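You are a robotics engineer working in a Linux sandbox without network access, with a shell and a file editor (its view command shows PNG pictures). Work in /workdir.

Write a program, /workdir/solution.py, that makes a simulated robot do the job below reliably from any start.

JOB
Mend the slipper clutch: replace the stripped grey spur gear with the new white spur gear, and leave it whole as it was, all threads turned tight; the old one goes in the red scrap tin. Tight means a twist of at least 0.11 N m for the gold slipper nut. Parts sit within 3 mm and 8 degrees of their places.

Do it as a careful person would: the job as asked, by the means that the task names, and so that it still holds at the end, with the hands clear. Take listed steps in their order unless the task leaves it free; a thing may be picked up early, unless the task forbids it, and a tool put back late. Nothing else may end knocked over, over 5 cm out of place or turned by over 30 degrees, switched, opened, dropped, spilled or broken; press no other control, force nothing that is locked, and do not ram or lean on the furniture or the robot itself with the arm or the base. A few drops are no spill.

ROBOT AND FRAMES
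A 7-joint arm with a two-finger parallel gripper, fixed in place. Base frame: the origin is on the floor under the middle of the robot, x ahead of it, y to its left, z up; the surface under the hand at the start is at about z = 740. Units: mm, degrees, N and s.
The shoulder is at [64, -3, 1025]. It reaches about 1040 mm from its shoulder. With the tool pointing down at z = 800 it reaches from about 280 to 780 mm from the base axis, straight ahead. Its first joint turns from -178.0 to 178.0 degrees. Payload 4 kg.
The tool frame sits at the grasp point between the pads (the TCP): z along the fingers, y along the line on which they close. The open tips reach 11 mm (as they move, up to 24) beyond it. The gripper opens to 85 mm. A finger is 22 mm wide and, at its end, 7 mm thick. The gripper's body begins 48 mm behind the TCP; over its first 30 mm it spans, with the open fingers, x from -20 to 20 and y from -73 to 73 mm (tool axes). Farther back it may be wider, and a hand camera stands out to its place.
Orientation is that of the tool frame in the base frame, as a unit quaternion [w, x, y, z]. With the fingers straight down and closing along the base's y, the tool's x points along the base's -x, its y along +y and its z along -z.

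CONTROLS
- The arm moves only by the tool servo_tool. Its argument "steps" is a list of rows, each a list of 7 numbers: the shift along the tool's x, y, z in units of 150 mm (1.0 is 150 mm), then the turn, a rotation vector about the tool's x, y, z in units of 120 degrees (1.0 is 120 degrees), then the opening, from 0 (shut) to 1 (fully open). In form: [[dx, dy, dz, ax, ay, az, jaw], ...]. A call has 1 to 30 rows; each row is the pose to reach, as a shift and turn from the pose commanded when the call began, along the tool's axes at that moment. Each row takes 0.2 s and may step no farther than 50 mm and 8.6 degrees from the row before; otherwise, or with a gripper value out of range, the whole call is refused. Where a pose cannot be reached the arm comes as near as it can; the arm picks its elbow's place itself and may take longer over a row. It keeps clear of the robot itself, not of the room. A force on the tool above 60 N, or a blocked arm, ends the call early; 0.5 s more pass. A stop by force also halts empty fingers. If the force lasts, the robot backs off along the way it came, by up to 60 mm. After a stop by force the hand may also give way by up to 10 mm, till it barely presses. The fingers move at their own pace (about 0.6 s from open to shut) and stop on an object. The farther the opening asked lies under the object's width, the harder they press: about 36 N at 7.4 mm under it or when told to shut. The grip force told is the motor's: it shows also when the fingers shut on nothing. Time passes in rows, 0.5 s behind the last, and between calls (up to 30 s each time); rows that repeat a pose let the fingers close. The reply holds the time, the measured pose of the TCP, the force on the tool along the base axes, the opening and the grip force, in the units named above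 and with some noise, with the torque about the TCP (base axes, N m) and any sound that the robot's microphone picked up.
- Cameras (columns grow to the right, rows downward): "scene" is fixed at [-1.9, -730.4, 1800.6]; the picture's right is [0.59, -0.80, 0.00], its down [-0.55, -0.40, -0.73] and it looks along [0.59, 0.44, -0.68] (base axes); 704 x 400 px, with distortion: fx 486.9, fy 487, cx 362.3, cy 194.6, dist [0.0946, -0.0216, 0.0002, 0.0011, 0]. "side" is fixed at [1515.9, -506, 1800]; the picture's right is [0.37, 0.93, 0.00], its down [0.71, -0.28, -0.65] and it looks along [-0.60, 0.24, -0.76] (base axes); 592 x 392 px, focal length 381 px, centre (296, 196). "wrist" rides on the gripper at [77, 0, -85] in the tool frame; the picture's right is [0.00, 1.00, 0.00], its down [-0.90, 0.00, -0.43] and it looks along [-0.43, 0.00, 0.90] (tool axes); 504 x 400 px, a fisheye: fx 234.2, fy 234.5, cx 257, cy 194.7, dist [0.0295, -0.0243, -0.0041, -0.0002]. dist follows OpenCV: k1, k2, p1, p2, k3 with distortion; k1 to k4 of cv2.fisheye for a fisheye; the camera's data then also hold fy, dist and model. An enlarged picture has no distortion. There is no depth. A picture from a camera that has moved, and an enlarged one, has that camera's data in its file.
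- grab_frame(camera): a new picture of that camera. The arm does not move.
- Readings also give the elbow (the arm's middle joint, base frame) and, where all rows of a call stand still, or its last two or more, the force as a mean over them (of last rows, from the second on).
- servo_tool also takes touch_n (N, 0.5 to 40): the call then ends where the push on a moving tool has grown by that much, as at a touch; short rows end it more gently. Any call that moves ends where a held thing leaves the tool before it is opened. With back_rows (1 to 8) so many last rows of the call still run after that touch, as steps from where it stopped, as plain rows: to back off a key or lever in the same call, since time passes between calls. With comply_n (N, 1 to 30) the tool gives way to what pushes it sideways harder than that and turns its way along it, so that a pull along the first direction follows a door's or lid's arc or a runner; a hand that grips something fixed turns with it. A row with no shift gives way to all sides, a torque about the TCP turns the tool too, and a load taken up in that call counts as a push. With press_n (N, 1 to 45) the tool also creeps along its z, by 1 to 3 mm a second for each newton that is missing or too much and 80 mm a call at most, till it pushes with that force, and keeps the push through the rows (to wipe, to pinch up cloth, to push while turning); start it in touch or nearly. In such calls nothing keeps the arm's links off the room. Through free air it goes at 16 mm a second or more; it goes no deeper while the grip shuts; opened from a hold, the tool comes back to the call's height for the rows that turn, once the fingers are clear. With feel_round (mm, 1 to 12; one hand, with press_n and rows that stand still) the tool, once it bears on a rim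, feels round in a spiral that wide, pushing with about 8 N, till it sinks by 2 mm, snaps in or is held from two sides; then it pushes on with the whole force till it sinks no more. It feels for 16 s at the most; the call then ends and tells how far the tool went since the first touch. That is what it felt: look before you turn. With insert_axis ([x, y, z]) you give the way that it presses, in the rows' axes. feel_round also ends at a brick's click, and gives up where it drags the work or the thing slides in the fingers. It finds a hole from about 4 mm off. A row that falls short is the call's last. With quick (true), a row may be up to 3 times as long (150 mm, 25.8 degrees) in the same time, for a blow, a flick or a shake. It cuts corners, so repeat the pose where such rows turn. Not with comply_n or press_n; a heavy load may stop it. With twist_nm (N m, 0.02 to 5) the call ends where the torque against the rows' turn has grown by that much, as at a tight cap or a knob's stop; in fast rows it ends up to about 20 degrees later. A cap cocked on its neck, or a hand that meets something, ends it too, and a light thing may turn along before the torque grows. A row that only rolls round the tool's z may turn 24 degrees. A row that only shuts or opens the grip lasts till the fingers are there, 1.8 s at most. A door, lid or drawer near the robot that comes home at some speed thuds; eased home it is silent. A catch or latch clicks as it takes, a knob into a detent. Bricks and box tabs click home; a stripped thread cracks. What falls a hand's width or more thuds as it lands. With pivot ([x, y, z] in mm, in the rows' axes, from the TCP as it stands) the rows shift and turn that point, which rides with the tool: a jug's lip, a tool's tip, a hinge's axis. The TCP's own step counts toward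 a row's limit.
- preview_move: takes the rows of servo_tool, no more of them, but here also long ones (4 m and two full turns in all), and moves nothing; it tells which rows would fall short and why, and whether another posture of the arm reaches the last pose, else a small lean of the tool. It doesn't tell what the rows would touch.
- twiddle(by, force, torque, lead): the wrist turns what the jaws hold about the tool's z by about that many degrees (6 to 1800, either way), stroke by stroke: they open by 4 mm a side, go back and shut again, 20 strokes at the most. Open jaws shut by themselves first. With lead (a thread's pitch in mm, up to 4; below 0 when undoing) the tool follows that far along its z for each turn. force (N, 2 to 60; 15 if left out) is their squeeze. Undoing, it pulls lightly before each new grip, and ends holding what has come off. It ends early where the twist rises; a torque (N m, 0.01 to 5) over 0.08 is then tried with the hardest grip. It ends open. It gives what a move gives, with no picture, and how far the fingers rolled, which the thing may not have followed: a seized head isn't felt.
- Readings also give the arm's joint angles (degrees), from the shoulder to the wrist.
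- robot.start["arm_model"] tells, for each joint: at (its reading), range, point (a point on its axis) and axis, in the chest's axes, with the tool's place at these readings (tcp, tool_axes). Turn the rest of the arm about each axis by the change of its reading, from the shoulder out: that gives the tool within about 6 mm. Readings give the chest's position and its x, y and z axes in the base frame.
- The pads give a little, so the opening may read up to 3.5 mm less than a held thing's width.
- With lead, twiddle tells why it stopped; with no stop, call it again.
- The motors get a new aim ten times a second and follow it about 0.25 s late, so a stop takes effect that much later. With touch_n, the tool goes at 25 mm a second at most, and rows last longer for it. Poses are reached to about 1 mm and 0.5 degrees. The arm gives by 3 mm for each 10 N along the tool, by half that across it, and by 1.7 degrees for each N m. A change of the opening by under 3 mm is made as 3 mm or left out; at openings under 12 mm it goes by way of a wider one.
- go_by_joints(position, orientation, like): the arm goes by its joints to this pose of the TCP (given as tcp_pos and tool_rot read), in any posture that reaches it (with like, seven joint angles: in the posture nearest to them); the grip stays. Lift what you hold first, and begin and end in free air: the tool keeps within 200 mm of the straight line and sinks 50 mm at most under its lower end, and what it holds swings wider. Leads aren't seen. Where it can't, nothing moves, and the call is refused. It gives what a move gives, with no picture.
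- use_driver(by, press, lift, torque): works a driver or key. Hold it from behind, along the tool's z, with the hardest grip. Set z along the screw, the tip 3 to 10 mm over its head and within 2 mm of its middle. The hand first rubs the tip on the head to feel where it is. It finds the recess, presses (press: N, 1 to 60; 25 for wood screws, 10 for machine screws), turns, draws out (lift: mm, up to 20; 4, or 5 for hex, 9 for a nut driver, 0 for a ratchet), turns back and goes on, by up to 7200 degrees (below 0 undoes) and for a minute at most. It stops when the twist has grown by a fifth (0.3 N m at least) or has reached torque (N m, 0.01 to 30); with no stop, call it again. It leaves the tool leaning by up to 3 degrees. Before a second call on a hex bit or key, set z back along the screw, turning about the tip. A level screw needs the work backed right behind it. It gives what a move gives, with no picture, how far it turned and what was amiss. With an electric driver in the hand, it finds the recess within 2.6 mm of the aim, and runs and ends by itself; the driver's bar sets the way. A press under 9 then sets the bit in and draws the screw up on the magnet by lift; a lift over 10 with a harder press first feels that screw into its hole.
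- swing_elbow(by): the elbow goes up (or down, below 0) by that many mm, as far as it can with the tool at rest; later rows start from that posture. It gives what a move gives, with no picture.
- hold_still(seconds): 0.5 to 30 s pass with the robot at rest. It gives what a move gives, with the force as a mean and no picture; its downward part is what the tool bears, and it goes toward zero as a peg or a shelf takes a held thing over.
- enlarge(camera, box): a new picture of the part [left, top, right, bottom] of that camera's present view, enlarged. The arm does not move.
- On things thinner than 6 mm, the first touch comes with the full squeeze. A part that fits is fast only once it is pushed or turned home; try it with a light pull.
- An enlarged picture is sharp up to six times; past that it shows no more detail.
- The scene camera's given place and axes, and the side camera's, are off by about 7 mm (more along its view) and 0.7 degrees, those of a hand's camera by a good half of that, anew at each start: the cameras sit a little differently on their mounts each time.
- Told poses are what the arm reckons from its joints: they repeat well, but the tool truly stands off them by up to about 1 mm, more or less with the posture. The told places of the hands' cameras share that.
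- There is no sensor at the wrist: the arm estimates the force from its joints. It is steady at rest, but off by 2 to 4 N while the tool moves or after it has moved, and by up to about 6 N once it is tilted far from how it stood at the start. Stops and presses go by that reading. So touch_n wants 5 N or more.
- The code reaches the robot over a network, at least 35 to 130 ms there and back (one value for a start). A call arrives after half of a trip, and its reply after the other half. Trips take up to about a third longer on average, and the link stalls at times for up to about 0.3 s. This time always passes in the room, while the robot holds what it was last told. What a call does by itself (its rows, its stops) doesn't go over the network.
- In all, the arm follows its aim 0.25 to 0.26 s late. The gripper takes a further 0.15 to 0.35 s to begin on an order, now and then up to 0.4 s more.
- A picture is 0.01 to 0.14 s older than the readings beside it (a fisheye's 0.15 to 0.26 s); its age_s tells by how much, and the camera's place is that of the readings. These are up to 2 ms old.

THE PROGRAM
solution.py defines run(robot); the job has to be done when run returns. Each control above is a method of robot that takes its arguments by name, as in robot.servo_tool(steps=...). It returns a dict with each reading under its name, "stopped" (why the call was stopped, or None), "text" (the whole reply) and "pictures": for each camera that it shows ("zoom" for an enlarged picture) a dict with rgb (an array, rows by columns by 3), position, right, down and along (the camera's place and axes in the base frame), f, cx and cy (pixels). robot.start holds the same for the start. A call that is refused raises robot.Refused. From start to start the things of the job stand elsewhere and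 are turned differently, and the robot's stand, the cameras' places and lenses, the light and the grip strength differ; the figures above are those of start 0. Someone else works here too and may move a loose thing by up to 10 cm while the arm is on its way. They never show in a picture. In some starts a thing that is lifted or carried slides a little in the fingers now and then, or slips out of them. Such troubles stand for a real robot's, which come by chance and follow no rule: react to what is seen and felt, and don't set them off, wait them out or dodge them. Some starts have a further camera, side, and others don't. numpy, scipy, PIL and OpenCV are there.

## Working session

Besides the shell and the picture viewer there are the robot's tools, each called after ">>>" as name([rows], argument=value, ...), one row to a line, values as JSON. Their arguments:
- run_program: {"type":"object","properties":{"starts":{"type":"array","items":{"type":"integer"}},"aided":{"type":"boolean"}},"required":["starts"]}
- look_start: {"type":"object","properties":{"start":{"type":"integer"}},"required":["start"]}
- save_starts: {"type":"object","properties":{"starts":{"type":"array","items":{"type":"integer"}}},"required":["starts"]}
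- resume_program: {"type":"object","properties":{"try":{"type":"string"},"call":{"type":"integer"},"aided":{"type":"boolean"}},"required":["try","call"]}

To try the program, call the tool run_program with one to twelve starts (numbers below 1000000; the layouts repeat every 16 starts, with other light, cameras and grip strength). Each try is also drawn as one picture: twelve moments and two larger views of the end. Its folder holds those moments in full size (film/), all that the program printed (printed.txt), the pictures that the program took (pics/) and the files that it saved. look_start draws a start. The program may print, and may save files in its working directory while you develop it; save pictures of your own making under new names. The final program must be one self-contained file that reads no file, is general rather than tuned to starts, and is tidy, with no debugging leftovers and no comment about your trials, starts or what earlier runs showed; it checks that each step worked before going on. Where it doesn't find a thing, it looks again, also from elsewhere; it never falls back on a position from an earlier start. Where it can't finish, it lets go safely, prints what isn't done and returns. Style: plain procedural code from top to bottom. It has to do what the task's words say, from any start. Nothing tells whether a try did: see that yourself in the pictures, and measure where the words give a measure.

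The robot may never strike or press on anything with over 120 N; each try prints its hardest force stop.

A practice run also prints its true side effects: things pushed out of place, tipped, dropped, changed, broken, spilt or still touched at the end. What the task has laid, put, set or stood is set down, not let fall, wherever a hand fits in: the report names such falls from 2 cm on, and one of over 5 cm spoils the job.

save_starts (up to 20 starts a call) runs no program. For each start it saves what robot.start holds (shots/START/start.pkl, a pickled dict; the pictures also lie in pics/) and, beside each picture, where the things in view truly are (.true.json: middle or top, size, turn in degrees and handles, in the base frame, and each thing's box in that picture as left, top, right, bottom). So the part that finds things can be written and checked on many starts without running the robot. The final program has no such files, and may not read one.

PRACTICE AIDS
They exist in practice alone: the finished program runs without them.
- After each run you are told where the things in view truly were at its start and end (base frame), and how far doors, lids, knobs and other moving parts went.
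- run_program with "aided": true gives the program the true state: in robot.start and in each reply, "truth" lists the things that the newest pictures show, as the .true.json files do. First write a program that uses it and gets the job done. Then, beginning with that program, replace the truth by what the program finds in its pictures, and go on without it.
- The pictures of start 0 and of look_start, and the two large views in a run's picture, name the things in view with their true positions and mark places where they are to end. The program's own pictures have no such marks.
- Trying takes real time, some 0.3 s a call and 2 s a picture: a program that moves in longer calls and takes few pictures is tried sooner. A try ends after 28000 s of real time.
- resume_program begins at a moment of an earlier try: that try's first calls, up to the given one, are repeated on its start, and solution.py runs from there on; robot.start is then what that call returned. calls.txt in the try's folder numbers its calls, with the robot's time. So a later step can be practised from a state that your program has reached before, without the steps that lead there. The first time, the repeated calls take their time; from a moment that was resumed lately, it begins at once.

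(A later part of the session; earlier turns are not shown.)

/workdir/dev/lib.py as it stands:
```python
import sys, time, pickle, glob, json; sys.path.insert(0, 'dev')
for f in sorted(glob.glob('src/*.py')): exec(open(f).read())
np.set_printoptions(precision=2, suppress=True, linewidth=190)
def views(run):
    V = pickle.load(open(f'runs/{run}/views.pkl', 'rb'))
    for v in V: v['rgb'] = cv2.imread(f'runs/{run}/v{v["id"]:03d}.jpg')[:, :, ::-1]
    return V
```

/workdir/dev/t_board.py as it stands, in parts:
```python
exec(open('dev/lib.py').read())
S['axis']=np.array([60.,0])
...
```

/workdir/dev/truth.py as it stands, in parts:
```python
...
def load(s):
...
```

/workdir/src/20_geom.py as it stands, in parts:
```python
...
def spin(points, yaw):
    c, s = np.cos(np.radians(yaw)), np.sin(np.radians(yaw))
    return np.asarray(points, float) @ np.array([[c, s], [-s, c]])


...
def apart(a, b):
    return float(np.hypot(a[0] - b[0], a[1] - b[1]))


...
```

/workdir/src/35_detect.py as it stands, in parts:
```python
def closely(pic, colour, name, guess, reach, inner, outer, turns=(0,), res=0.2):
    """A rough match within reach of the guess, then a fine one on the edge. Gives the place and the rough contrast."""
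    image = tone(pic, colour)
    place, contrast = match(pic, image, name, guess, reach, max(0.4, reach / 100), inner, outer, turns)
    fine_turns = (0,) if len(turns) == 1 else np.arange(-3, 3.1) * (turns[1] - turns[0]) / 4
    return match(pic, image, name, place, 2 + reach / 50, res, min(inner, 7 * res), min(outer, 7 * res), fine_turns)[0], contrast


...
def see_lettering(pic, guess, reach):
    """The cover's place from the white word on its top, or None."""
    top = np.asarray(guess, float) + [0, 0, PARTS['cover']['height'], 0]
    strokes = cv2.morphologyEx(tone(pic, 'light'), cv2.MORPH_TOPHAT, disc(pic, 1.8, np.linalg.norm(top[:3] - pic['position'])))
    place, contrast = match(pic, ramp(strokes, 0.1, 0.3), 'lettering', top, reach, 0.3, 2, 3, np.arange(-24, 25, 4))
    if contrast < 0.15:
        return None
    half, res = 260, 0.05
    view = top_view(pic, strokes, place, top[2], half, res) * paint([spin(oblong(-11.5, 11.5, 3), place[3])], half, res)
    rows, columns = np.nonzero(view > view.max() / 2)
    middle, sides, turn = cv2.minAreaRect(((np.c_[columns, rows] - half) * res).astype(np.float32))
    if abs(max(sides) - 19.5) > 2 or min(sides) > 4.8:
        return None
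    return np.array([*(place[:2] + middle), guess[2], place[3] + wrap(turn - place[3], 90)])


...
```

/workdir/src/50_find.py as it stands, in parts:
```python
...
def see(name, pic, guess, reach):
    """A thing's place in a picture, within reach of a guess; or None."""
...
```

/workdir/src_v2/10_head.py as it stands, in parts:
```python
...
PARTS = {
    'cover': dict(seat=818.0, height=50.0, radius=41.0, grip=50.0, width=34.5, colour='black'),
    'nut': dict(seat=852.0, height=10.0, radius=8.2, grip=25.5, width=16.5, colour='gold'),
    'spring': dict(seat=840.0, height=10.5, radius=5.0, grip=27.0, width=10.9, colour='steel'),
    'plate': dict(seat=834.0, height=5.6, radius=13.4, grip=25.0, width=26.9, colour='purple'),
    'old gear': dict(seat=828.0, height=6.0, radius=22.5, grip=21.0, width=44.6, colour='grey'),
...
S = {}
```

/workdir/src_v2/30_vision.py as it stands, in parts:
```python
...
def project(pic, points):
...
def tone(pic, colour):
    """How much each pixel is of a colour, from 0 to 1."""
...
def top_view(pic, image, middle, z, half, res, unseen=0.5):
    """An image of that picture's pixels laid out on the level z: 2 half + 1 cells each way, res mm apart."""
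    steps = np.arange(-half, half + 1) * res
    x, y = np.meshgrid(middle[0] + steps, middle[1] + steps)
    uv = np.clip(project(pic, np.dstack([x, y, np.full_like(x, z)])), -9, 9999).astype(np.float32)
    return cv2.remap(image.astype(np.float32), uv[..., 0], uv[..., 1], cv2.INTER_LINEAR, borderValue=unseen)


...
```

```bash
cd /workdir; grep -H DROP runs/023_*/log.txt | sed -E 's/runs.023_start//; s/.log.txt: *[0-9.]+ +DROP//; s/array//g; s/ +/ /g; s/\.[0-9]+//g; s/[][()]//g' | awk '{printf "%s | ", $0} NR%2==0{print ""}'
```

```text
130 cover 0 from -133 -65 to -133, -64, 775., -46., 0. | 130 cover 1 from -133 -66 to -129, -64, 775., -42., 0. | 
130 cover 2 from -134 -66 to -35, -84, 772., 70., 111. | 130 nut 0 from -110 -83  to -109, -83 , 755., 113., 0. | 
130 nut 1 from -110 -83 to -109, -84, 755., -77., 0. | 130 nut 2 from -109 -83 to -203, -83,  759., -134., 90. | 
130 spring 0 from -110 -78 to -110, -77, 756., -47., 0. | 130 spring 1 from -110 -78 to -110, -78, 756., -43., 0. | 
130 spring 2 from -109 -78 to -140, -80, 756., -44., 0. | 130 plate 0 from -110 -77 to -110, -83 , 753., -47., 0. | 
130 plate 1 from -110 -78  to -110, -79, 753., -46., 0. | 130 plate 2 from -110 -79 to -200, -81, 759., 114., 153. | 
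130 old gear 0 from -151 -40 to -150, -40, 753., -44., 0. | 130 old gear 1 from -150 -39 to -150, -39, 753., -98., 0. | 
130 old gear 2 from -149 -40 to -168, -30 ,  753., -101., 0. | 130 new gear 0 from -149 -40 to -150, -39, 760., -81., 0. | 
131 cover 0 from -134 -65 to -141, -68, 775., -91., 0. | 131 cover 1 from -134 -65 to -130, -66, 775., -90., 0. | 
131 cover 2 from -134 -66 to  37, -69, 781., 53., 111. | 131 nut 0 from -80 -84 to -80, -84, 755., 61., 0. | 
131 nut 1 from -79 -83 to -80, -84,  755., -122., 0. | 131 nut 2 from -80 -83 to  1, -86,  755., -121., 0. | 
131 spring 0 from -19 -19 to -24, -25,  824., -134., 90. | 131 plate 0 from -18 -14 to -63, -60, 753., 65., 180. | 
131 old gear 0 from -127 -65 to -126, -66, 753., 179., 0. | 131 old gear 1 from -128 -66 to -127, -66, 753., 37., 0. | 
131 old gear 2 from -127 -66 to -126, -93,  753., -115., 0. | 131 new gear 0 from -133 -23 to -107, -23, 753., 0., 180. | 
132 cover 0 from -132 -59 to -134, -58, 775., -45., 0. | 132 cover 1 from -133 -60  to -134, -58, 775., -44., 0. | 
132 cover 2 from -134 -59 to -204, -61, 782., -61., 20. | 132 nut 0 from -73 -82 to -72, -83 , 755., 120., 0. | 
132 nut 1 from -73 -83 to -73, -83, 755., -75., 0. | 132 nut 2 from -73 -83 to -155, -84, 755., -77., 0. | 
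132 spring 0 from -74 -84 to -73, -84, 756., -46., 0. | 132 spring 1 from -74 -83 to -61 , -70,  756., -133., 180. | 
132 spring 2 from -73 -84 to -66 , -83, 756., 45., 90. | 132 plate 0 from  -1 -78 to  -1, -77,  753., -135., 0. | 
132 plate 1 from  -2 -78 to  -2, -77,  753., -135., 0. | 132 plate 2 from  -2 -78 to  0 , -113, 751., 69., 138. | 
132 old gear 0 from  99 -71 to 101, -72,  753., -136., 0. | 132 old gear 1 from 100 -72 to  99, -71 ,  753., -173., 0. | 
132 old gear 2 from 100 -71 to 100, -40, 753., 156., 0. | 132 trouble the new gear is not found | 
133 cover 0 from -134 -66 to -132, -65, 775., -90., 0. | 133 cover 1 from -134 -65 to -135, -66, 775., -91., 0. | 
133 cover 2 from -134 -66 to -267 , -142, 762., 141., 111. | 133 nut 0 from -79 -84 to -80 , -84, 755., 75., 0. | 
133 nut 1 from -80. -84 to -80 , -85,  755., -149., 0. | 133 nut 2 from -80 -84 to -162, -85, 755., -59., 0. | 
133 spring 0 from -74. -84 to -73 , -84, 756., -90., 0. | 133 spring 1 from -74 -84 to -73 , -85, 756., -85., 0. | 
133 spring 2 from -74 -84 to -56 , -85, 756., 179., 90. | 133 plate 0 from  -2 -25 to  -4, -63,  753., -174., 0. | 
133 plate 1 from  -2 -78 to  -1, -78,  753., -178., 0. | 133 plate 2 from  -1 -77 to  -1, -95, 753., 180., 0. | 
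133 old gear 0 from -110 -18 to -110, -16, 753., 89., 0. | 133 old gear 1 from -110 -17 to -110, -18, 753., 88., 0. | 
133 old gear 2 from -109 -17 to -97, -24, 753., 136., 0. | 133 new gear 0 from  99 -72 to 100, -70, 753., -15., 0. | 
133 new gear 1 from 100 -71 to 100, -71, 753., 134., 0. | 133 new gear 2 from -103 59 to -74, 43, 763., -54., 153. | 
134 cover 0 from -126 -65 to -124, -65, 775., -91., 0. | 134 cover 1 from -128 -65 to -125, -66, 775., -90., 0. | 
134 cover 2 from -128 -66 to  0, -69, 775., 88., 180. | 134 nut 0 from -72 -84 to -72, -84,  755., -105., 0. | 
134 nut 1 from -73 -83 to -72, -81, 755., 122., 0. | 134 nut 2 from -74 -83 to -18, -92,  755., -140., 180. | 
134 spring 0 from -72 -83 to -72, -83, 756., -91., 0. | 134 spring 1 from -74 -82 to -73, -83, 756., -87., 0. | 
134 spring 2 from -73 -84 to -113, -85, 756., 98., 180. | 134 plate 0 from -128 -12 to -128, -12,  753., -176., 0. | 
134 plate 1 from -128 -11 to -128, -11, 753., 180., 0. | 134 plate 2 from -127 -12 to -129, -51, 753., 179., 0. | 
134 old gear 0 from -7 0 to -107, -6, 753., -39., 180. | 134 new gear 0 from -97 65 to -97, 65, 753., 90., 0. | 
134 new gear 1 from -97 66 to -97, 65, 753., 89., 0. | 134 new gear 2 from -97 64 to -61, 67, 753., 87., 0. | 
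135 cover 0 from -134 -24 to -108, -15, 775., -16., 0. | 135 cover 1 from -134 -23 to -136, -23, 775., 135., 0. | 
135 cover 2 from -134 -23 to -224, -39, 783., -6., 18. | 135 nut 0 from -73 -84 to -71, -83, 755., 112., 0. | 
135 nut 1 from -73 -83 to -74, -82, 755., -78., 0. | 135 nut 2 from -74 -84 to  -8, -83,  759., -134., 90. | 
135 spring 0 from -19 -21 to -30, -62, 756., 94., 90. | 135 plate 0 from -92 -77 to -92, -77, 753., -45., 0. | 
135 plate 1 from -92 -78 to -91, -79, 753., -47., 0. | 135 plate 2 from -92 -77 to -137, -69, 753., -41., 0. | 
135 old gear 0 from  34 -25 to  37, -89,  753., -144., 180. | 135 trouble the new gear is not found | 
136 cover 0 from -126 -66  to -125, -67, 775., -45., 0. | 136 cover 1 from -128 -66 to -128, -66, 775., -46., 0. | 
136 cover 2 from -128 -66  to -218, -69, 783., -45., 18. | 136 nut 0 from -74 -84 to -74, -84, 755., 112., 0. | 
136 nut 1 from -73 -83 to -73, -83, 755., -76., 0. | 136 nut 2 from -74 -83 to  5, -84, 755., -73., 0. | 
136 spring 0 from -73 -84 to -72, -84, 756., -43., 0. | 136 spring 1 from -74 -83 to -74, -84, 756., -52., 0. | 
136 spring 2 from -73 -84 to -67, -84, 756., 50., 180. | 136 plate 0 from -104 -78 to -104, -77 , 753., -45., 0. | 
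136 plate 1 from -104 -77 to -104, -77 , 753., -45., 0. | 136 plate 2 from -103 -78 to -64, -68, 753., -93., 0. | 
136 old gear 0 from 100 -71 to 100, -72,  753., -134., 0. | 136 old gear 1 from 100 -71 to 100, -72,  753., -172., 0. | 
136 trouble the old gear cannot be picked up | 136 trouble the new gear is not found | 
137 cover 0 from -128 -66 to -159, -59, 775., -89., 0. | 137 cover 1 from -128 -65 to -131, -66, 775., -91., 0. | 
137 cover 2 from -127 -66 to -106, -460,  29., -79., 111. | 137 nut 0 from -74 -84 to -74, -84, 755., 75., 0. | 
137 nut 1 from -74 -83 to -74, -84,  755., -149., 0. | 137 nut 2 from -74 -83 to  20, -92, 759., -8., 90. | 
137 spring 0 from -74 -83 to -74, -83, 756., -90., 0. | 137 spring 1 from -73 -84 to -73, -84, 756., -91., 0. | 
137 spring 2 from -73 -84 to -67, -84, 756., -46., 180. | 137 plate 0 from -110 -78 to -109, -78, 753., -91., 0. | 
137 plate 1 from -110 -77 to -109, -78, 753., -90., 0. | 137 plate 2 from -110 -78 to -143, -80, 753., -91., 0. | 
137 old gear 0 from 100 -72 to  99, -71,  753., -180., 0. | 137 old gear 1 from 100 -72 to 100, -72, 753., 142., 0. | 
137 old gear 2 from 100 -71 to  98, -27, 753., 111., 0. | 137 new gear 0 from 94 66 to 94, 65, 753., 180., 0. | 
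137 new gear 1 from 93 65 to 94, 65, 753., 179., 0. | 137 new gear 2 from 94 66 to  77, 127, 758., 52., 135. | 
```

```bash
cd /workdir; n=$(grep -n "DROP old gear 1" runs/023_start136/log.txt | cut -d: -f1); tail -n +$n runs/023_start136/log.txt | grep -v closely | sed -E 's/ +/ /g; s/\{.stopped in.*//; s/; the commanded.*//' | cut -c1-250 | head -70
```

```text
 689.5 DROP old gear 1 from [100.24 -71.48] to (array([100.38, -72.04]), array([ 753., -172., 0.]))
 689.5 fetch old gear
 689.5 best_yaw old gear [ 725. -142. 750. -172.] 771.00 58.60 <arr> -> -105.00 
 691.1 . [ 657. -127.1 999.9] yaw -105.2 F [-0.5, -0.4, -2.4] gap 59.2 q7 -65.1 
 692.6 . [ 725. -141.5 929.8] yaw -105.0 F [-0.2, 0.5, -1.6] gap 59.2 q7 -76.7 
 693.4 . [ 725.3 -142.2 905.9] yaw -105.0 F [-0.1, 0.1, -1.0] gap 59.2 q7 -74.2 
 694.6 . [ 725.2 -141.5 816.9] yaw -105.0 F [-0.2, -1.2, -2.6] gap 59.2 q7 -69.3 
 695.6 . [ 724.9 -141.6 816.4] yaw -105.0 F [0.4, -1.0, -1.9] gap 59.2 q7 -69.3 
 695.6 PIC 70 tcp [ 724.9 -141.6 816.4] yaw -105.0 {}
 695.6 see old gear <pic 70> [ 725. -142. 750. -172.] 15 -> [ 725.95 -141.18 750. -171.98] 
 695.6 grip old gear [ 725.95 -141.18 750. -171.98]
 696.5 . [ 725.7 -141.6 801.6] yaw -105.0 F [0.3, -1.5, -1.5] gap 59.2 q7 -69.1 
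 698.3 . [ 725.6 -140.6 773. ] yaw -105.0 F [1.5, -1.3, -1.0] gap 59.2 q7 -68.4 
 699.8 . [ 726.1 -140.8 773.5] yaw -105.0 F [-0.5, -0.8, -1.4] gap 0.0 q7 -68.4 
 701.4 . [ 726.1 -140.6 773.3] yaw -105.0 F [0.5, -1.3, -1.8] gap 58.4 q7 -68.4 
 701.4 <- grip False held [ 0.34 0. -23.5 -29.17] 
 701.4 best_yaw old gear [ 725.95 -141.18 750. -171.98] 771.00 58.60 <arr> -> -105.00 
 702.8 . [ 726.2 -140.4 904.3] yaw -105.0 F [1.4, -0.1, -1.7] gap 58.4 q7 -74.6 
 703.9 . [ 726.3 -139.8 816.4] yaw -104.8 F [0.4, -1.7, -1.3] gap 58.4 q7 -69.6 
 705.0 . [ 725.8 -140.8 816.3] yaw -105.0 F [0.6, -1.4, -1.9] gap 58.4 q7 -69.6 
 705.0 PIC 71 tcp [ 725.8 -140.8 816.3] yaw -105.0 {'old': (803.0, -115.0, 753.0, -174.0, 0)}
 705.0 see old gear <pic 71> [ 725.95 -141.18 750. -171.98] 15 -> None 
 705.0 survey old gear [ 725.95 -141.18 750. -171.98]
 707.5 . [ 724.9 -141. 999.2] yaw -105.4 F [2.0, -1.4, -3.8] gap 58.4 q7 -92.6 
 710.3 . [ 725. -140.2 998.9] yaw -44.8 F [0.6, -0.3, -2.3] gap 58.4 q7 -32.7 
 712.1 . [ 656.6 -126.2 1000. ] yaw -45.2 F [0.9, -0.2, -2.6] gap 58.4 q7 -3.3 
 713.2 . [ 656.9 -126.2 999.6] yaw -45.2 F [0.8, -0.2, -2.6] gap 58.4 q7 -3.5 
 713.2 PIC 72 tcp [ 656.9 -126.2 999.6] yaw -45.2 {}
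 713.2 PIC 73 tcp [ 656.9 -126.2 999.6] yaw -45.2 {}
 713.2 see old gear <pic 73> [ 805.52 -115.55 750. -45. ] 15 -> [ 804.22 -115.12 750. -54.22] 
 713.2 <- survey [ 804.22 -115.12 750. -54.22] 
 713.2 best_yaw old gear [ 804.22 -115.12 750. -54.22] 771.00 58.60 <arr> -> -75.00 
 714.5 . [ 657.2 -126.3 999.4] yaw -75.0 F [-0.2, 0.4, -2.0] gap 58.4 q7 -33.2 
 716.4 . [ 744.8 -119.1 957.6] yaw -75.2 F [0.9, -0.6, -1.9] gap 58.4 q7 -64.8 {'out of reach, approached as far as the arm can': 'row 4 (row 4: joint 4 at its end (1 is at the shoulder); short by 33.0 mm and 0.0 degrees)'}
 718.1 . [ 749.7 -118.3 950.2] yaw -75.2 F [-0.3, -1.1, -1.8] gap 58.4 q7 -64.5 {'out of reach, approached as far as the arm can': 'row 1 (row 1: joint 4 at its end (1 is at the shoulder); short by 31.0 mm and 1.0 degrees)'}
 719.7 . [ 765.5 -116.6 904.8] yaw -75.2 F [0.0, -1.3, -2.4] gap 58.4 q7 -65.4 {'out of reach, approached as far as the arm can': 'row 2 (row 2: joint 4 at its end (1 is at the shoulder); short by 25.0 mm and 1.0 degrees)'}
 720.8 . [ 765.5 -116.6 904.7] yaw -75.2 F [0.1, -1.4, -2.3] gap 58.4 q7 -65.4 
 720.8 PIC 74 tcp [ 765.5 -116.6 904.7] yaw -75.2 {}
 720.8 see old gear <pic 74> [ 804.22 -115.12 750. -54.22] 15 -> [ 803.57 -114.98 750. -54.16] 
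 720.8 grip old gear [ 803.57 -114.98 750. -54.16]
 722.1 . [ 774.5 -115.4 872.7] yaw -74.7 F [1.2, -0.6, -0.6] gap 58.4 q7 -65.3 {'out of reach, approached as far as the arm can': 'row 2 (row 2: joint 4 at its end (1 is at the shoulder); short by 12.0 mm and 1.0 degrees)'}
 724.5 . [ 781.6 -115. 839.1] yaw -74.7 F [-0.8, -0.9, -1.5] gap 58.4 q7 -65.4 {'out of reach, approached as far as the arm can': 'row 8 (row 8: joint 4 at its end (1 is at the shoulder); short by 6.0 mm and 1.0 degrees)'}
 727.3 . [ 785.5 -115.3 820.2] yaw -75.2 F [-0.5, -0.4, -0.8] gap 58.4 q7 -66.0 {'out of reach, approached as far as the arm can': 'row 11 (row 11: joint 4 at its end (1 is at the shoulder); short by 3.0 mm and 0.0 degrees)'}
 728.0 . [ 785.5 -115.1 819.8] yaw -75.2 F [-0.1, -1.3, -1.7] gap 58.4 q7 -66.0 
 728.0 <- grip False held [ 0.34 0. -23.5 -29.17] 
 728.0 best_yaw old gear [ 803.57 -114.98 750. -54.16] 771.00 58.60 <arr> -> -75.00 
 729.1 . [ 785.6 -114.7 829.5] yaw -75.2 F [1.0, -1.0, -2.8] gap 58.4 q7 -66.2 {'out of reach, approached as far as the arm can': 'row 1 (row 1: joint 4 at its end (1 is at the shoulder); short by 20.0 mm and 1.0 degrees)'}
 729.9 . [ 786.4 -114.1 827.3] yaw -75.2 F [0.0, -1.6, -1.4] gap 58.4 q7 -66.1 {'out of reach, approached as far as the arm can': 'row 1 (row 1: joint 4 at its end (1 is at the shoulder); short by 21.0 mm and 2.0 degrees)'}
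 731.0 . [ 786.5 -114.1 827.7] yaw -75.2 F [0.0, -1.7, -1.3] gap 58.4 q7 -66.1 
 731.0 PIC 75 tcp [ 786.5 -114.1 827.7] yaw -75.2 {}
 731.0 see old gear <pic 75> [ 803.57 -114.98 750. -54.16] 15 -> [ 803.37 -114.92 750. -54.15] 
 731.0 grip old gear [ 803.37 -114.92 750. -54.15]
 731.9 . [ 786.8 -114.2 823.7] yaw -75.2 F [-0.1, -0.4, -1.8] gap 58.4 q7 -66.2 {'out of reach, approached as far as the arm can': 'row 1 (row 1: joint 4 at its end (1 is at the shoulder); short by 12.0 mm and 1.0 degrees)'}
 733.3 . [ 789.6 -114.3 810. ] yaw -75.2 F [0.6, -1.9, -2.0] gap 58.4 q7 -66.3 {'out of reach, approached as far as the arm can': 'row 4 (row 4: joint 4 at its end (1 is at the shoulder); short by 6.0 mm and 1.0 degrees)'}
 735.1 . [ 790.5 -113.5 800.3] yaw -74.6 F [0.2, -1.4, 0.2] gap 58.4 q7 -65.9 {'out of reach, approached as far as the arm can': 'row 6 (row 6: joint 4 at its end (1 is at the shoulder); short by 3.0 mm and 1.0 degrees)'}
 735.8 . [ 790.6 -113.6 800.8] yaw -74.6 F [0.3, -1.4, 0.1] gap 58.4 q7 -65.9 
 735.8 <- grip False held [ 0.34 0. -23.5 -29.17] 
 735.8 best_yaw old gear [ 803.37 -114.92 750. -54.15] 771.00 58.60 <arr> -> -75.00 
 736.9 . [ 790.3 -113.7 811.7] yaw -74.7 F [1.0, -0.5, -1.8] gap 58.4 q7 -65.8 {'out of reach, approached as far as the arm can': 'row 1 (row 1: joint 4 at its end (1 is at the shoulder); short by 24.0 mm and 1.0 degrees)'}
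 737.7 . [ 790.4 -113.8 812.9] yaw -74.7 F [-0.7, 0.1, -2.2] gap 58.4 q7 -65.8 {'out of reach, approached as far as the arm can': 'row 1 (row 1: joint 4 at its end (1 is at the shoulder); short by 14.0 mm and 2.0 degrees)'}
 738.8 . [ 790.3 -113.8 812.8] yaw -74.7 F [-0.6, 0.3, -2.1] gap 58.4 q7 -65.8 
 738.8 PIC 76 tcp [ 790.3 -113.8 812.8] yaw -74.7 {}
 738.8 see old gear <pic 76> [ 803.37 -114.92 750. -54.15] 15 -> [ 803.54 -114.65 750. -54.16] 
 738.8 grip old gear [ 803.54 -114.65 750. -54.16]
 739.8 . [ 790.7 -113.1 810.7] yaw -74.7 F [0.1, -0.6, -0.8] gap 58.4 q7 -65.9 {'out of reach, approached as far as the arm can': 'row 1 (row 1: joint 4 at its end (1 is at the shoulder); short by 16.0 mm and 2.0 degrees)'}
 740.9 . [ 791.9 -113.3 801.3] yaw -75.2 F [-0.1, -0.8, -1.5] gap 58.4 q7 -66.2 {'out of reach, approached as far as the arm can': 'row 3 (row 3: joint 4 at its end (1 is at the shoulder); short by 6.0 mm and 1.0 degrees)'}
 742.5 . [ 793.1 -113.5 794.4] yaw -75.2 F [1.1, -1.2, -0.5] gap 58.4 q7 -66.2 {'out of reach, approached as far as the arm can': 'row 5 (row 5: joint 4 at its end (1 is at the shoulder); short by 3.0 mm and 1.0 degrees)'}
 743.2 . [ 793.1 -113.4 794.3] yaw -75.2 F [1.1, -1.4, -0.6] gap 58.4 q7 -66.2 
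 743.2 <- grip False held [ 0.34 0. -23.5 -29.17] 
 743.2 best_yaw old gear [ 803.54 -114.65 750. -54.16] 771.00 58.60 <arr> -> -75.00 
```

```bash
cd /workdir; cat > dev/mk_fallen.py <<'E'
exec(open('dev/lib.py').read())
import re
KEY = {'cover': 'cover', 'nut': 'nut', 'spring': 'spring', 'plate': 'plate', 'old gear': 'old', 'new gear': 'new'}
out=[]
for d in sorted(glob.glob('runs/023_*')):
    V=views(d[5:]); L=open(d+'/log.txt').read().split('\n')
    for i,l in enumerate(L):
        m=re.search(r'DROP (cover|nut|spring|plate|old gear|new gear) (\d) from',l)
        if not m: continue
        ids=[]
        for l2 in L[i+1:]:
            if re.search(r'fetch|take_off|DROP|leave',l2): break
            k=re.search(r'PIC (\d+)',l2)
            if k: ids.append(int(k[1]))
        if len(ids)==3 and KEY[m[1]] in V[ids[1]]['truth']:
            out.append(dict(run=d[-3:],name=m[1],truth=np.array(V[ids[1]]['truth'][KEY[m[1]]]),pics=[V[k] for k in ids]))
pickle.dump(out,open('dev/fallen.pkl','wb'))
def tile(o,k,size=190,half=None):
    p=o['pics'][k]; t=o['truth']; r=(PARTS[o['name']]['radius']+6)*p['f']/np.linalg.norm(t[:3]-p['position']); u,v=project(p,t[:3])
    M=np.array([[size/2/r,0,size/2-u*size/2/r],[0,size/2/r,size/2-v*size/2/r]])
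    im=cv2.warpAffine(p['rgb'][:,:,::-1].copy(),M,(size,size))
    cv2.putText(im,'%s y%d t%d'%(o['run'],t[3],t[4]),(2,12),0,0.42,(0,255,255),1); return im
rows=[]
for name,n in (('nut',10),('spring',10),('plate',5),('new gear',5)):
    sel=[o for o in out if o['name']==name]; odd=[o for o in sel if o['truth'][4]>5]; sel=(odd+[o for o in sel if o['truth'][4]<=5][:3])[:n]
    for k in (0,1):
        rows.append([tile(o,k) for o in sel])
rows=[rows[0],rows[1],rows[2],rows[3],rows[4]+rows[6],rows[5]+rows[7]]
cv2.imwrite('m.png',np.vstack([np.hstack(r+[np.zeros((190,190,3),np.uint8)]*(10-len(r))) for r in rows]))
E
python dev/mk_fallen.py
```

```text
(no output)
```

View /workdir/m.png

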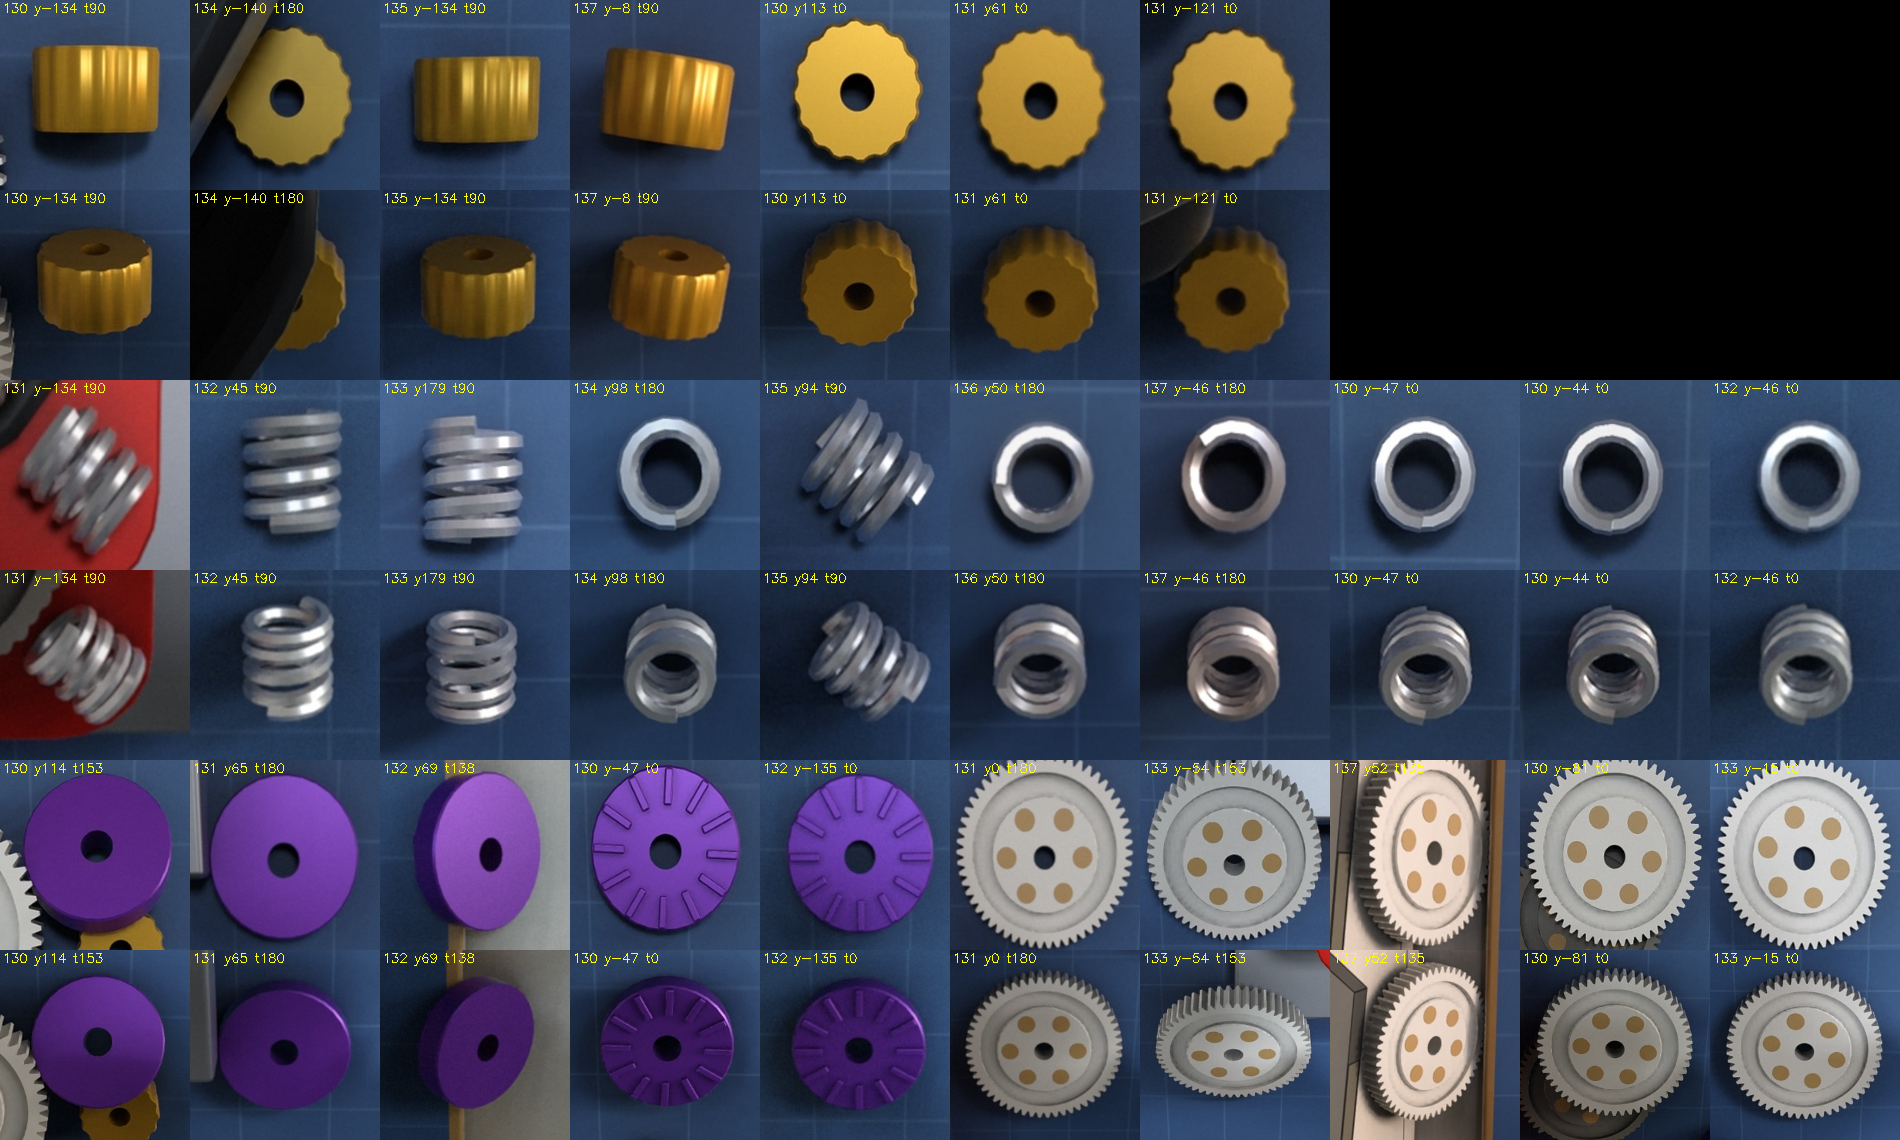

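```bash
cd /workdir; cat >> src/35_detect.py <<'E'
def see_fallen(name, pic, place):
    """From straight above: None if a small part stands as it should, or else the direction of its axis.

    A nut on its side shows stripes along its axis, a spring across it. The plate has twelve ribs on its top only.
    """
    half, res = 120, 0.1
    view = top_view(pic, tone(pic, 'light'), place, place[2] + PARTS[name]['height'], half, res)
    dy, dx = np.gradient(cv2.GaussianBlur(view, (0, 0), 1.5))
    steps = np.arange(-half, half + 1) * res
    slope, at = dx + 1j * dy, steps + 1j * steps[:, None]
    if name == 'plate':
        ring = (abs(at) > 7.5) & (abs(at) < 11.5)
        way = at[ring] / abs(at[ring])
        edges = abs((slope[ring] / way).imag)
        S['q'] = abs(np.sum(edges * way ** 12)) / edges.sum()
        return None if abs(np.sum(edges * way ** 12)) > 0.12 * edges.sum() else place[3]
    grain = slope[abs(at) < 4.3] ** 2
    S['q'] = abs(grain.sum()) / abs(grain).sum()
    if abs(grain.sum()) < 0.45 * abs(grain).sum():
        return None
    return np.degrees(np.angle(grain.sum())) / 2 + (90 if name == 'nut' else 0)


E
cat > dev/t_fallen.py <<'E'
exec(open('dev/lib.py').read())
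F=pickle.load(open('dev/fallen.pkl','rb'))
rng=np.random.default_rng(0)
def worse(p,k=1.7):
    im=p['rgb'].astype(np.float32); h,w=im.shape[:2]
    im=cv2.resize(cv2.resize(im,None,fx=1/k/1.5,fy=1/k/1.5,interpolation=cv2.INTER_AREA)+rng.normal(0,3,(1,1,1)),(w,h))
    return dict(p,rgb=np.clip(im*0.6+cv2.GaussianBlur(rng.normal(0,6,im.shape),(0,0),1),0,255).astype(np.uint8))
for name in ('nut','spring','plate'):
    for o in F:
        if o['name']!=name: continue
        t=o['truth']; s=''
        for p in (o['pics'][0],worse(o['pics'][0])):
            g=np.array([t[0]+2,t[1]-1,818 if t[2]>800 else 750,0]); pl=see(name,p,g,15)
            if pl is None: s+=' | unseen %.2f'%closely(p,PARTS[name]['colour'],name,g,15,14,3)[1]; continue
            r=see_fallen(name,p,pl); s+=' | off %.1f q %.2f %s'%(apart(pl,t),S['q'],None if r is None else round(r))
        print(name,o['run'],t[2:],s)
E
python dev/t_fallen.py
```

```text
nut 130 [755. 113.   0.]  | off 0.4 q 0.01 None | off 0.4 q 0.02 None
nut 130 [ 759. -134.   90.]  | off 1.8 q 0.78 45 | off 1.6 q 0.73 45
nut 131 [755.  61.   0.]  | off 1.0 q 0.01 None | off 1.0 q 0.01 None
nut 131 [ 755. -121.    0.]  | off 1.1 q 0.05 None | off 1.0 q 0.05 None
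nut 132 [755. 120.   0.]  | off 0.5 q 0.03 None | off 0.4 q 0.04 None
nut 132 [755. -77.   0.]  | off 0.4 q 0.01 None | off 0.3 q 0.01 None
nut 133 [755.  75.   0.]  | off 0.4 q 0.02 None | off 0.3 q 0.01 None
nut 133 [755. -59.   0.]  | off 1.0 q 0.04 None | off 1.0 q 0.01 None
nut 134 [ 755. -105.    0.]  | off 0.5 q 0.07 None | off 0.4 q 0.06 None
nut 134 [ 755. -140.  180.]  | off 0.5 q 0.13 None | off 0.4 q 0.10 None
nut 135 [755. 112.   0.]  | off 1.0 q 0.07 None | off 0.9 q 0.05 None
nut 135 [ 759. -134.   90.]  | off 1.7 q 0.59 136 | off 1.7 q 0.56 136
nut 136 [755. 112.   0.]  | off 0.4 q 0.08 None | off 0.4 q 0.08 None
nut 136 [755. -73.   0.]  | off 0.3 q 0.12 None | off 0.4 q 0.11 None
nut 137 [755.  75.   0.]  | off 0.3 q 0.02 None | off 0.3 q 0.02 None
nut 137 [759.  -8.  90.]  | off 1.7 q 0.50 82 | off 2.0 q 0.45 None
spring 130 [756. -47.   0.]  | off 0.2 q 0.03 None | off 0.3 q 0.02 None
spring 130 [756. -44.   0.]  | off 0.4 q 0.03 None | off 0.4 q 0.03 None
spring 131 [ 824. -134.   90.]  | off 0.6 q 0.75 -40 | off 0.7 q 0.73 -40
spring 132 [756. -46.   0.]  | off 0.5 q 0.08 None | off 0.4 q 0.09 None
spring 132 [756.  45.  90.]  | off 1.1 q 0.88 -39 | off 1.0 q 0.87 -38
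spring 133 [756. -90.   0.]  | off 0.6 q 0.07 None | off 0.6 q 0.04 None
spring 133 [756. 179.  90.]  | off 1.0 q 0.85 -85 | off 1.0 q 0.85 -85
spring 134 [756. -91.   0.]  | off 0.6 q 0.03 None | off 0.5 q 0.05 None
spring 134 [756.  98. 180.]  | off 0.7 q 0.01 None | off 0.6 q 0.01 None
spring 135 [756.  94.  90.]  | off 1.4 q 0.78 12 | off 1.4 q 0.72 13
spring 136 [756. -43.   0.]  | off 0.2 q 0.04 None | off 0.2 q 0.03 None
spring 136 [756.  50. 180.]  | off 0.4 q 0.12 None | off 0.5 q 0.10 None
spring 137 [756. -90.   0.]  | off 0.3 q 0.02 None | off 0.4 q 0.02 None
spring 137 [756. -46. 180.]  | off 0.3 q 0.12 None | off 0.1 q 0.12 None
plate 130 [753. -47.   0.]  | off 0.6 q 0.50 None | off 0.6 q 0.42 None
plate 130 [759. 114. 153.]  | off 0.6 q 0.04 0 | off 0.5 q 0.01 0
plate 131 [753.  65. 180.]  | off 1.0 q 0.01 0 | off 0.9 q 0.04 0
plate 132 [ 753. -135.    0.]  | off 0.9 q 0.43 None | off 0.8 q 0.34 None
plate 132 [751.  69. 138.]  | off 2.2 q 0.03 0 | off 2.2 q 0.04 0
plate 133 [ 753. -174.    0.]  | off 1.4 q 0.49 None | off 1.4 q 0.40 None
plate 133 [753. 180.   0.]  | off 1.4 q 0.48 None | off 1.4 q 0.40 None
plate 134 [ 753. -176.    0.]  | off 0.4 q 0.45 None | off 0.3 q 0.36 None
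plate 134 [753. 179.   0.]  | off 0.4 q 0.45 None | off 0.5 q 0.37 None
plate 135 [753. -45.   0.]  | off 1.2 q 0.47 None | off 1.1 q 0.40 None
plate 135 [753. -41.   0.]  | off 1.0 q 0.45 None | off 0.9 q 0.37 None
plate 136 [753. -45.   0.]  | off 0.2 q 0.48 None | off 0.3 q 0.38 None
plate 136 [753. -93.   0.]  | off 0.5 q 0.48 None | off 0.4 q 0.40 None
plate 137 [753. -91.   0.]  | off 0.4 q 0.42 None | off 0.3 q 0.36 None
plate 137 [753. -91.   0.]  | off 0.6 q 0.41 None | off 0.5 q 0.36 None
```

```bash
cd /workdir; cat > dev/t_x.py <<'E'
exec(open('dev/lib.py').read())
import re
V=views('022_start116'); L=open('runs/022_start116/log.txt').read()
ids=[int(x) for x in re.findall(r'see gearbox <pic (\d+)>',L)]; print(ids)
out=[]
T=np.array([*V[0]['truth']['box'][:2],818,V[0]['truth']['box'][3]])
for i,z in ((ids[3],834),(ids[6],834),(ids[7],818),(ids[7],756)):
    p=V[i]; st=np.arange(-300,301)*0.25; x,y=np.meshgrid(st,-st); P=spin(np.c_[x.ravel(),y.ravel()],T[3])+T[:2]
    uv=project(p,np.c_[P,np.full(len(P),z)]).astype(np.float32).reshape(601,601,2)
    im=cv2.remap(p['rgb'][:,:,::-1].copy(),uv[...,0],uv[...,1],cv2.INTER_LINEAR)
    for k in range(-70,71,10):
        cv2.line(im,(300+4*k,590),(300+4*k,600),(0,255,255)); cv2.line(im,(0,300+4*k),(10,300+4*k),(0,255,255))
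    cv2.drawMarker(im,(300,300),(0,255,0)); out.append(cv2.resize(im,(480,480)))
cv2.imwrite('m.png',np.hstack(out))
E
python dev/t_x.py
```

```text
[2, 12, 15, 18, 21, 23, 26, 32, 34, 37, 39, 42, 43, 46, 48, 51, 53, 55]
```

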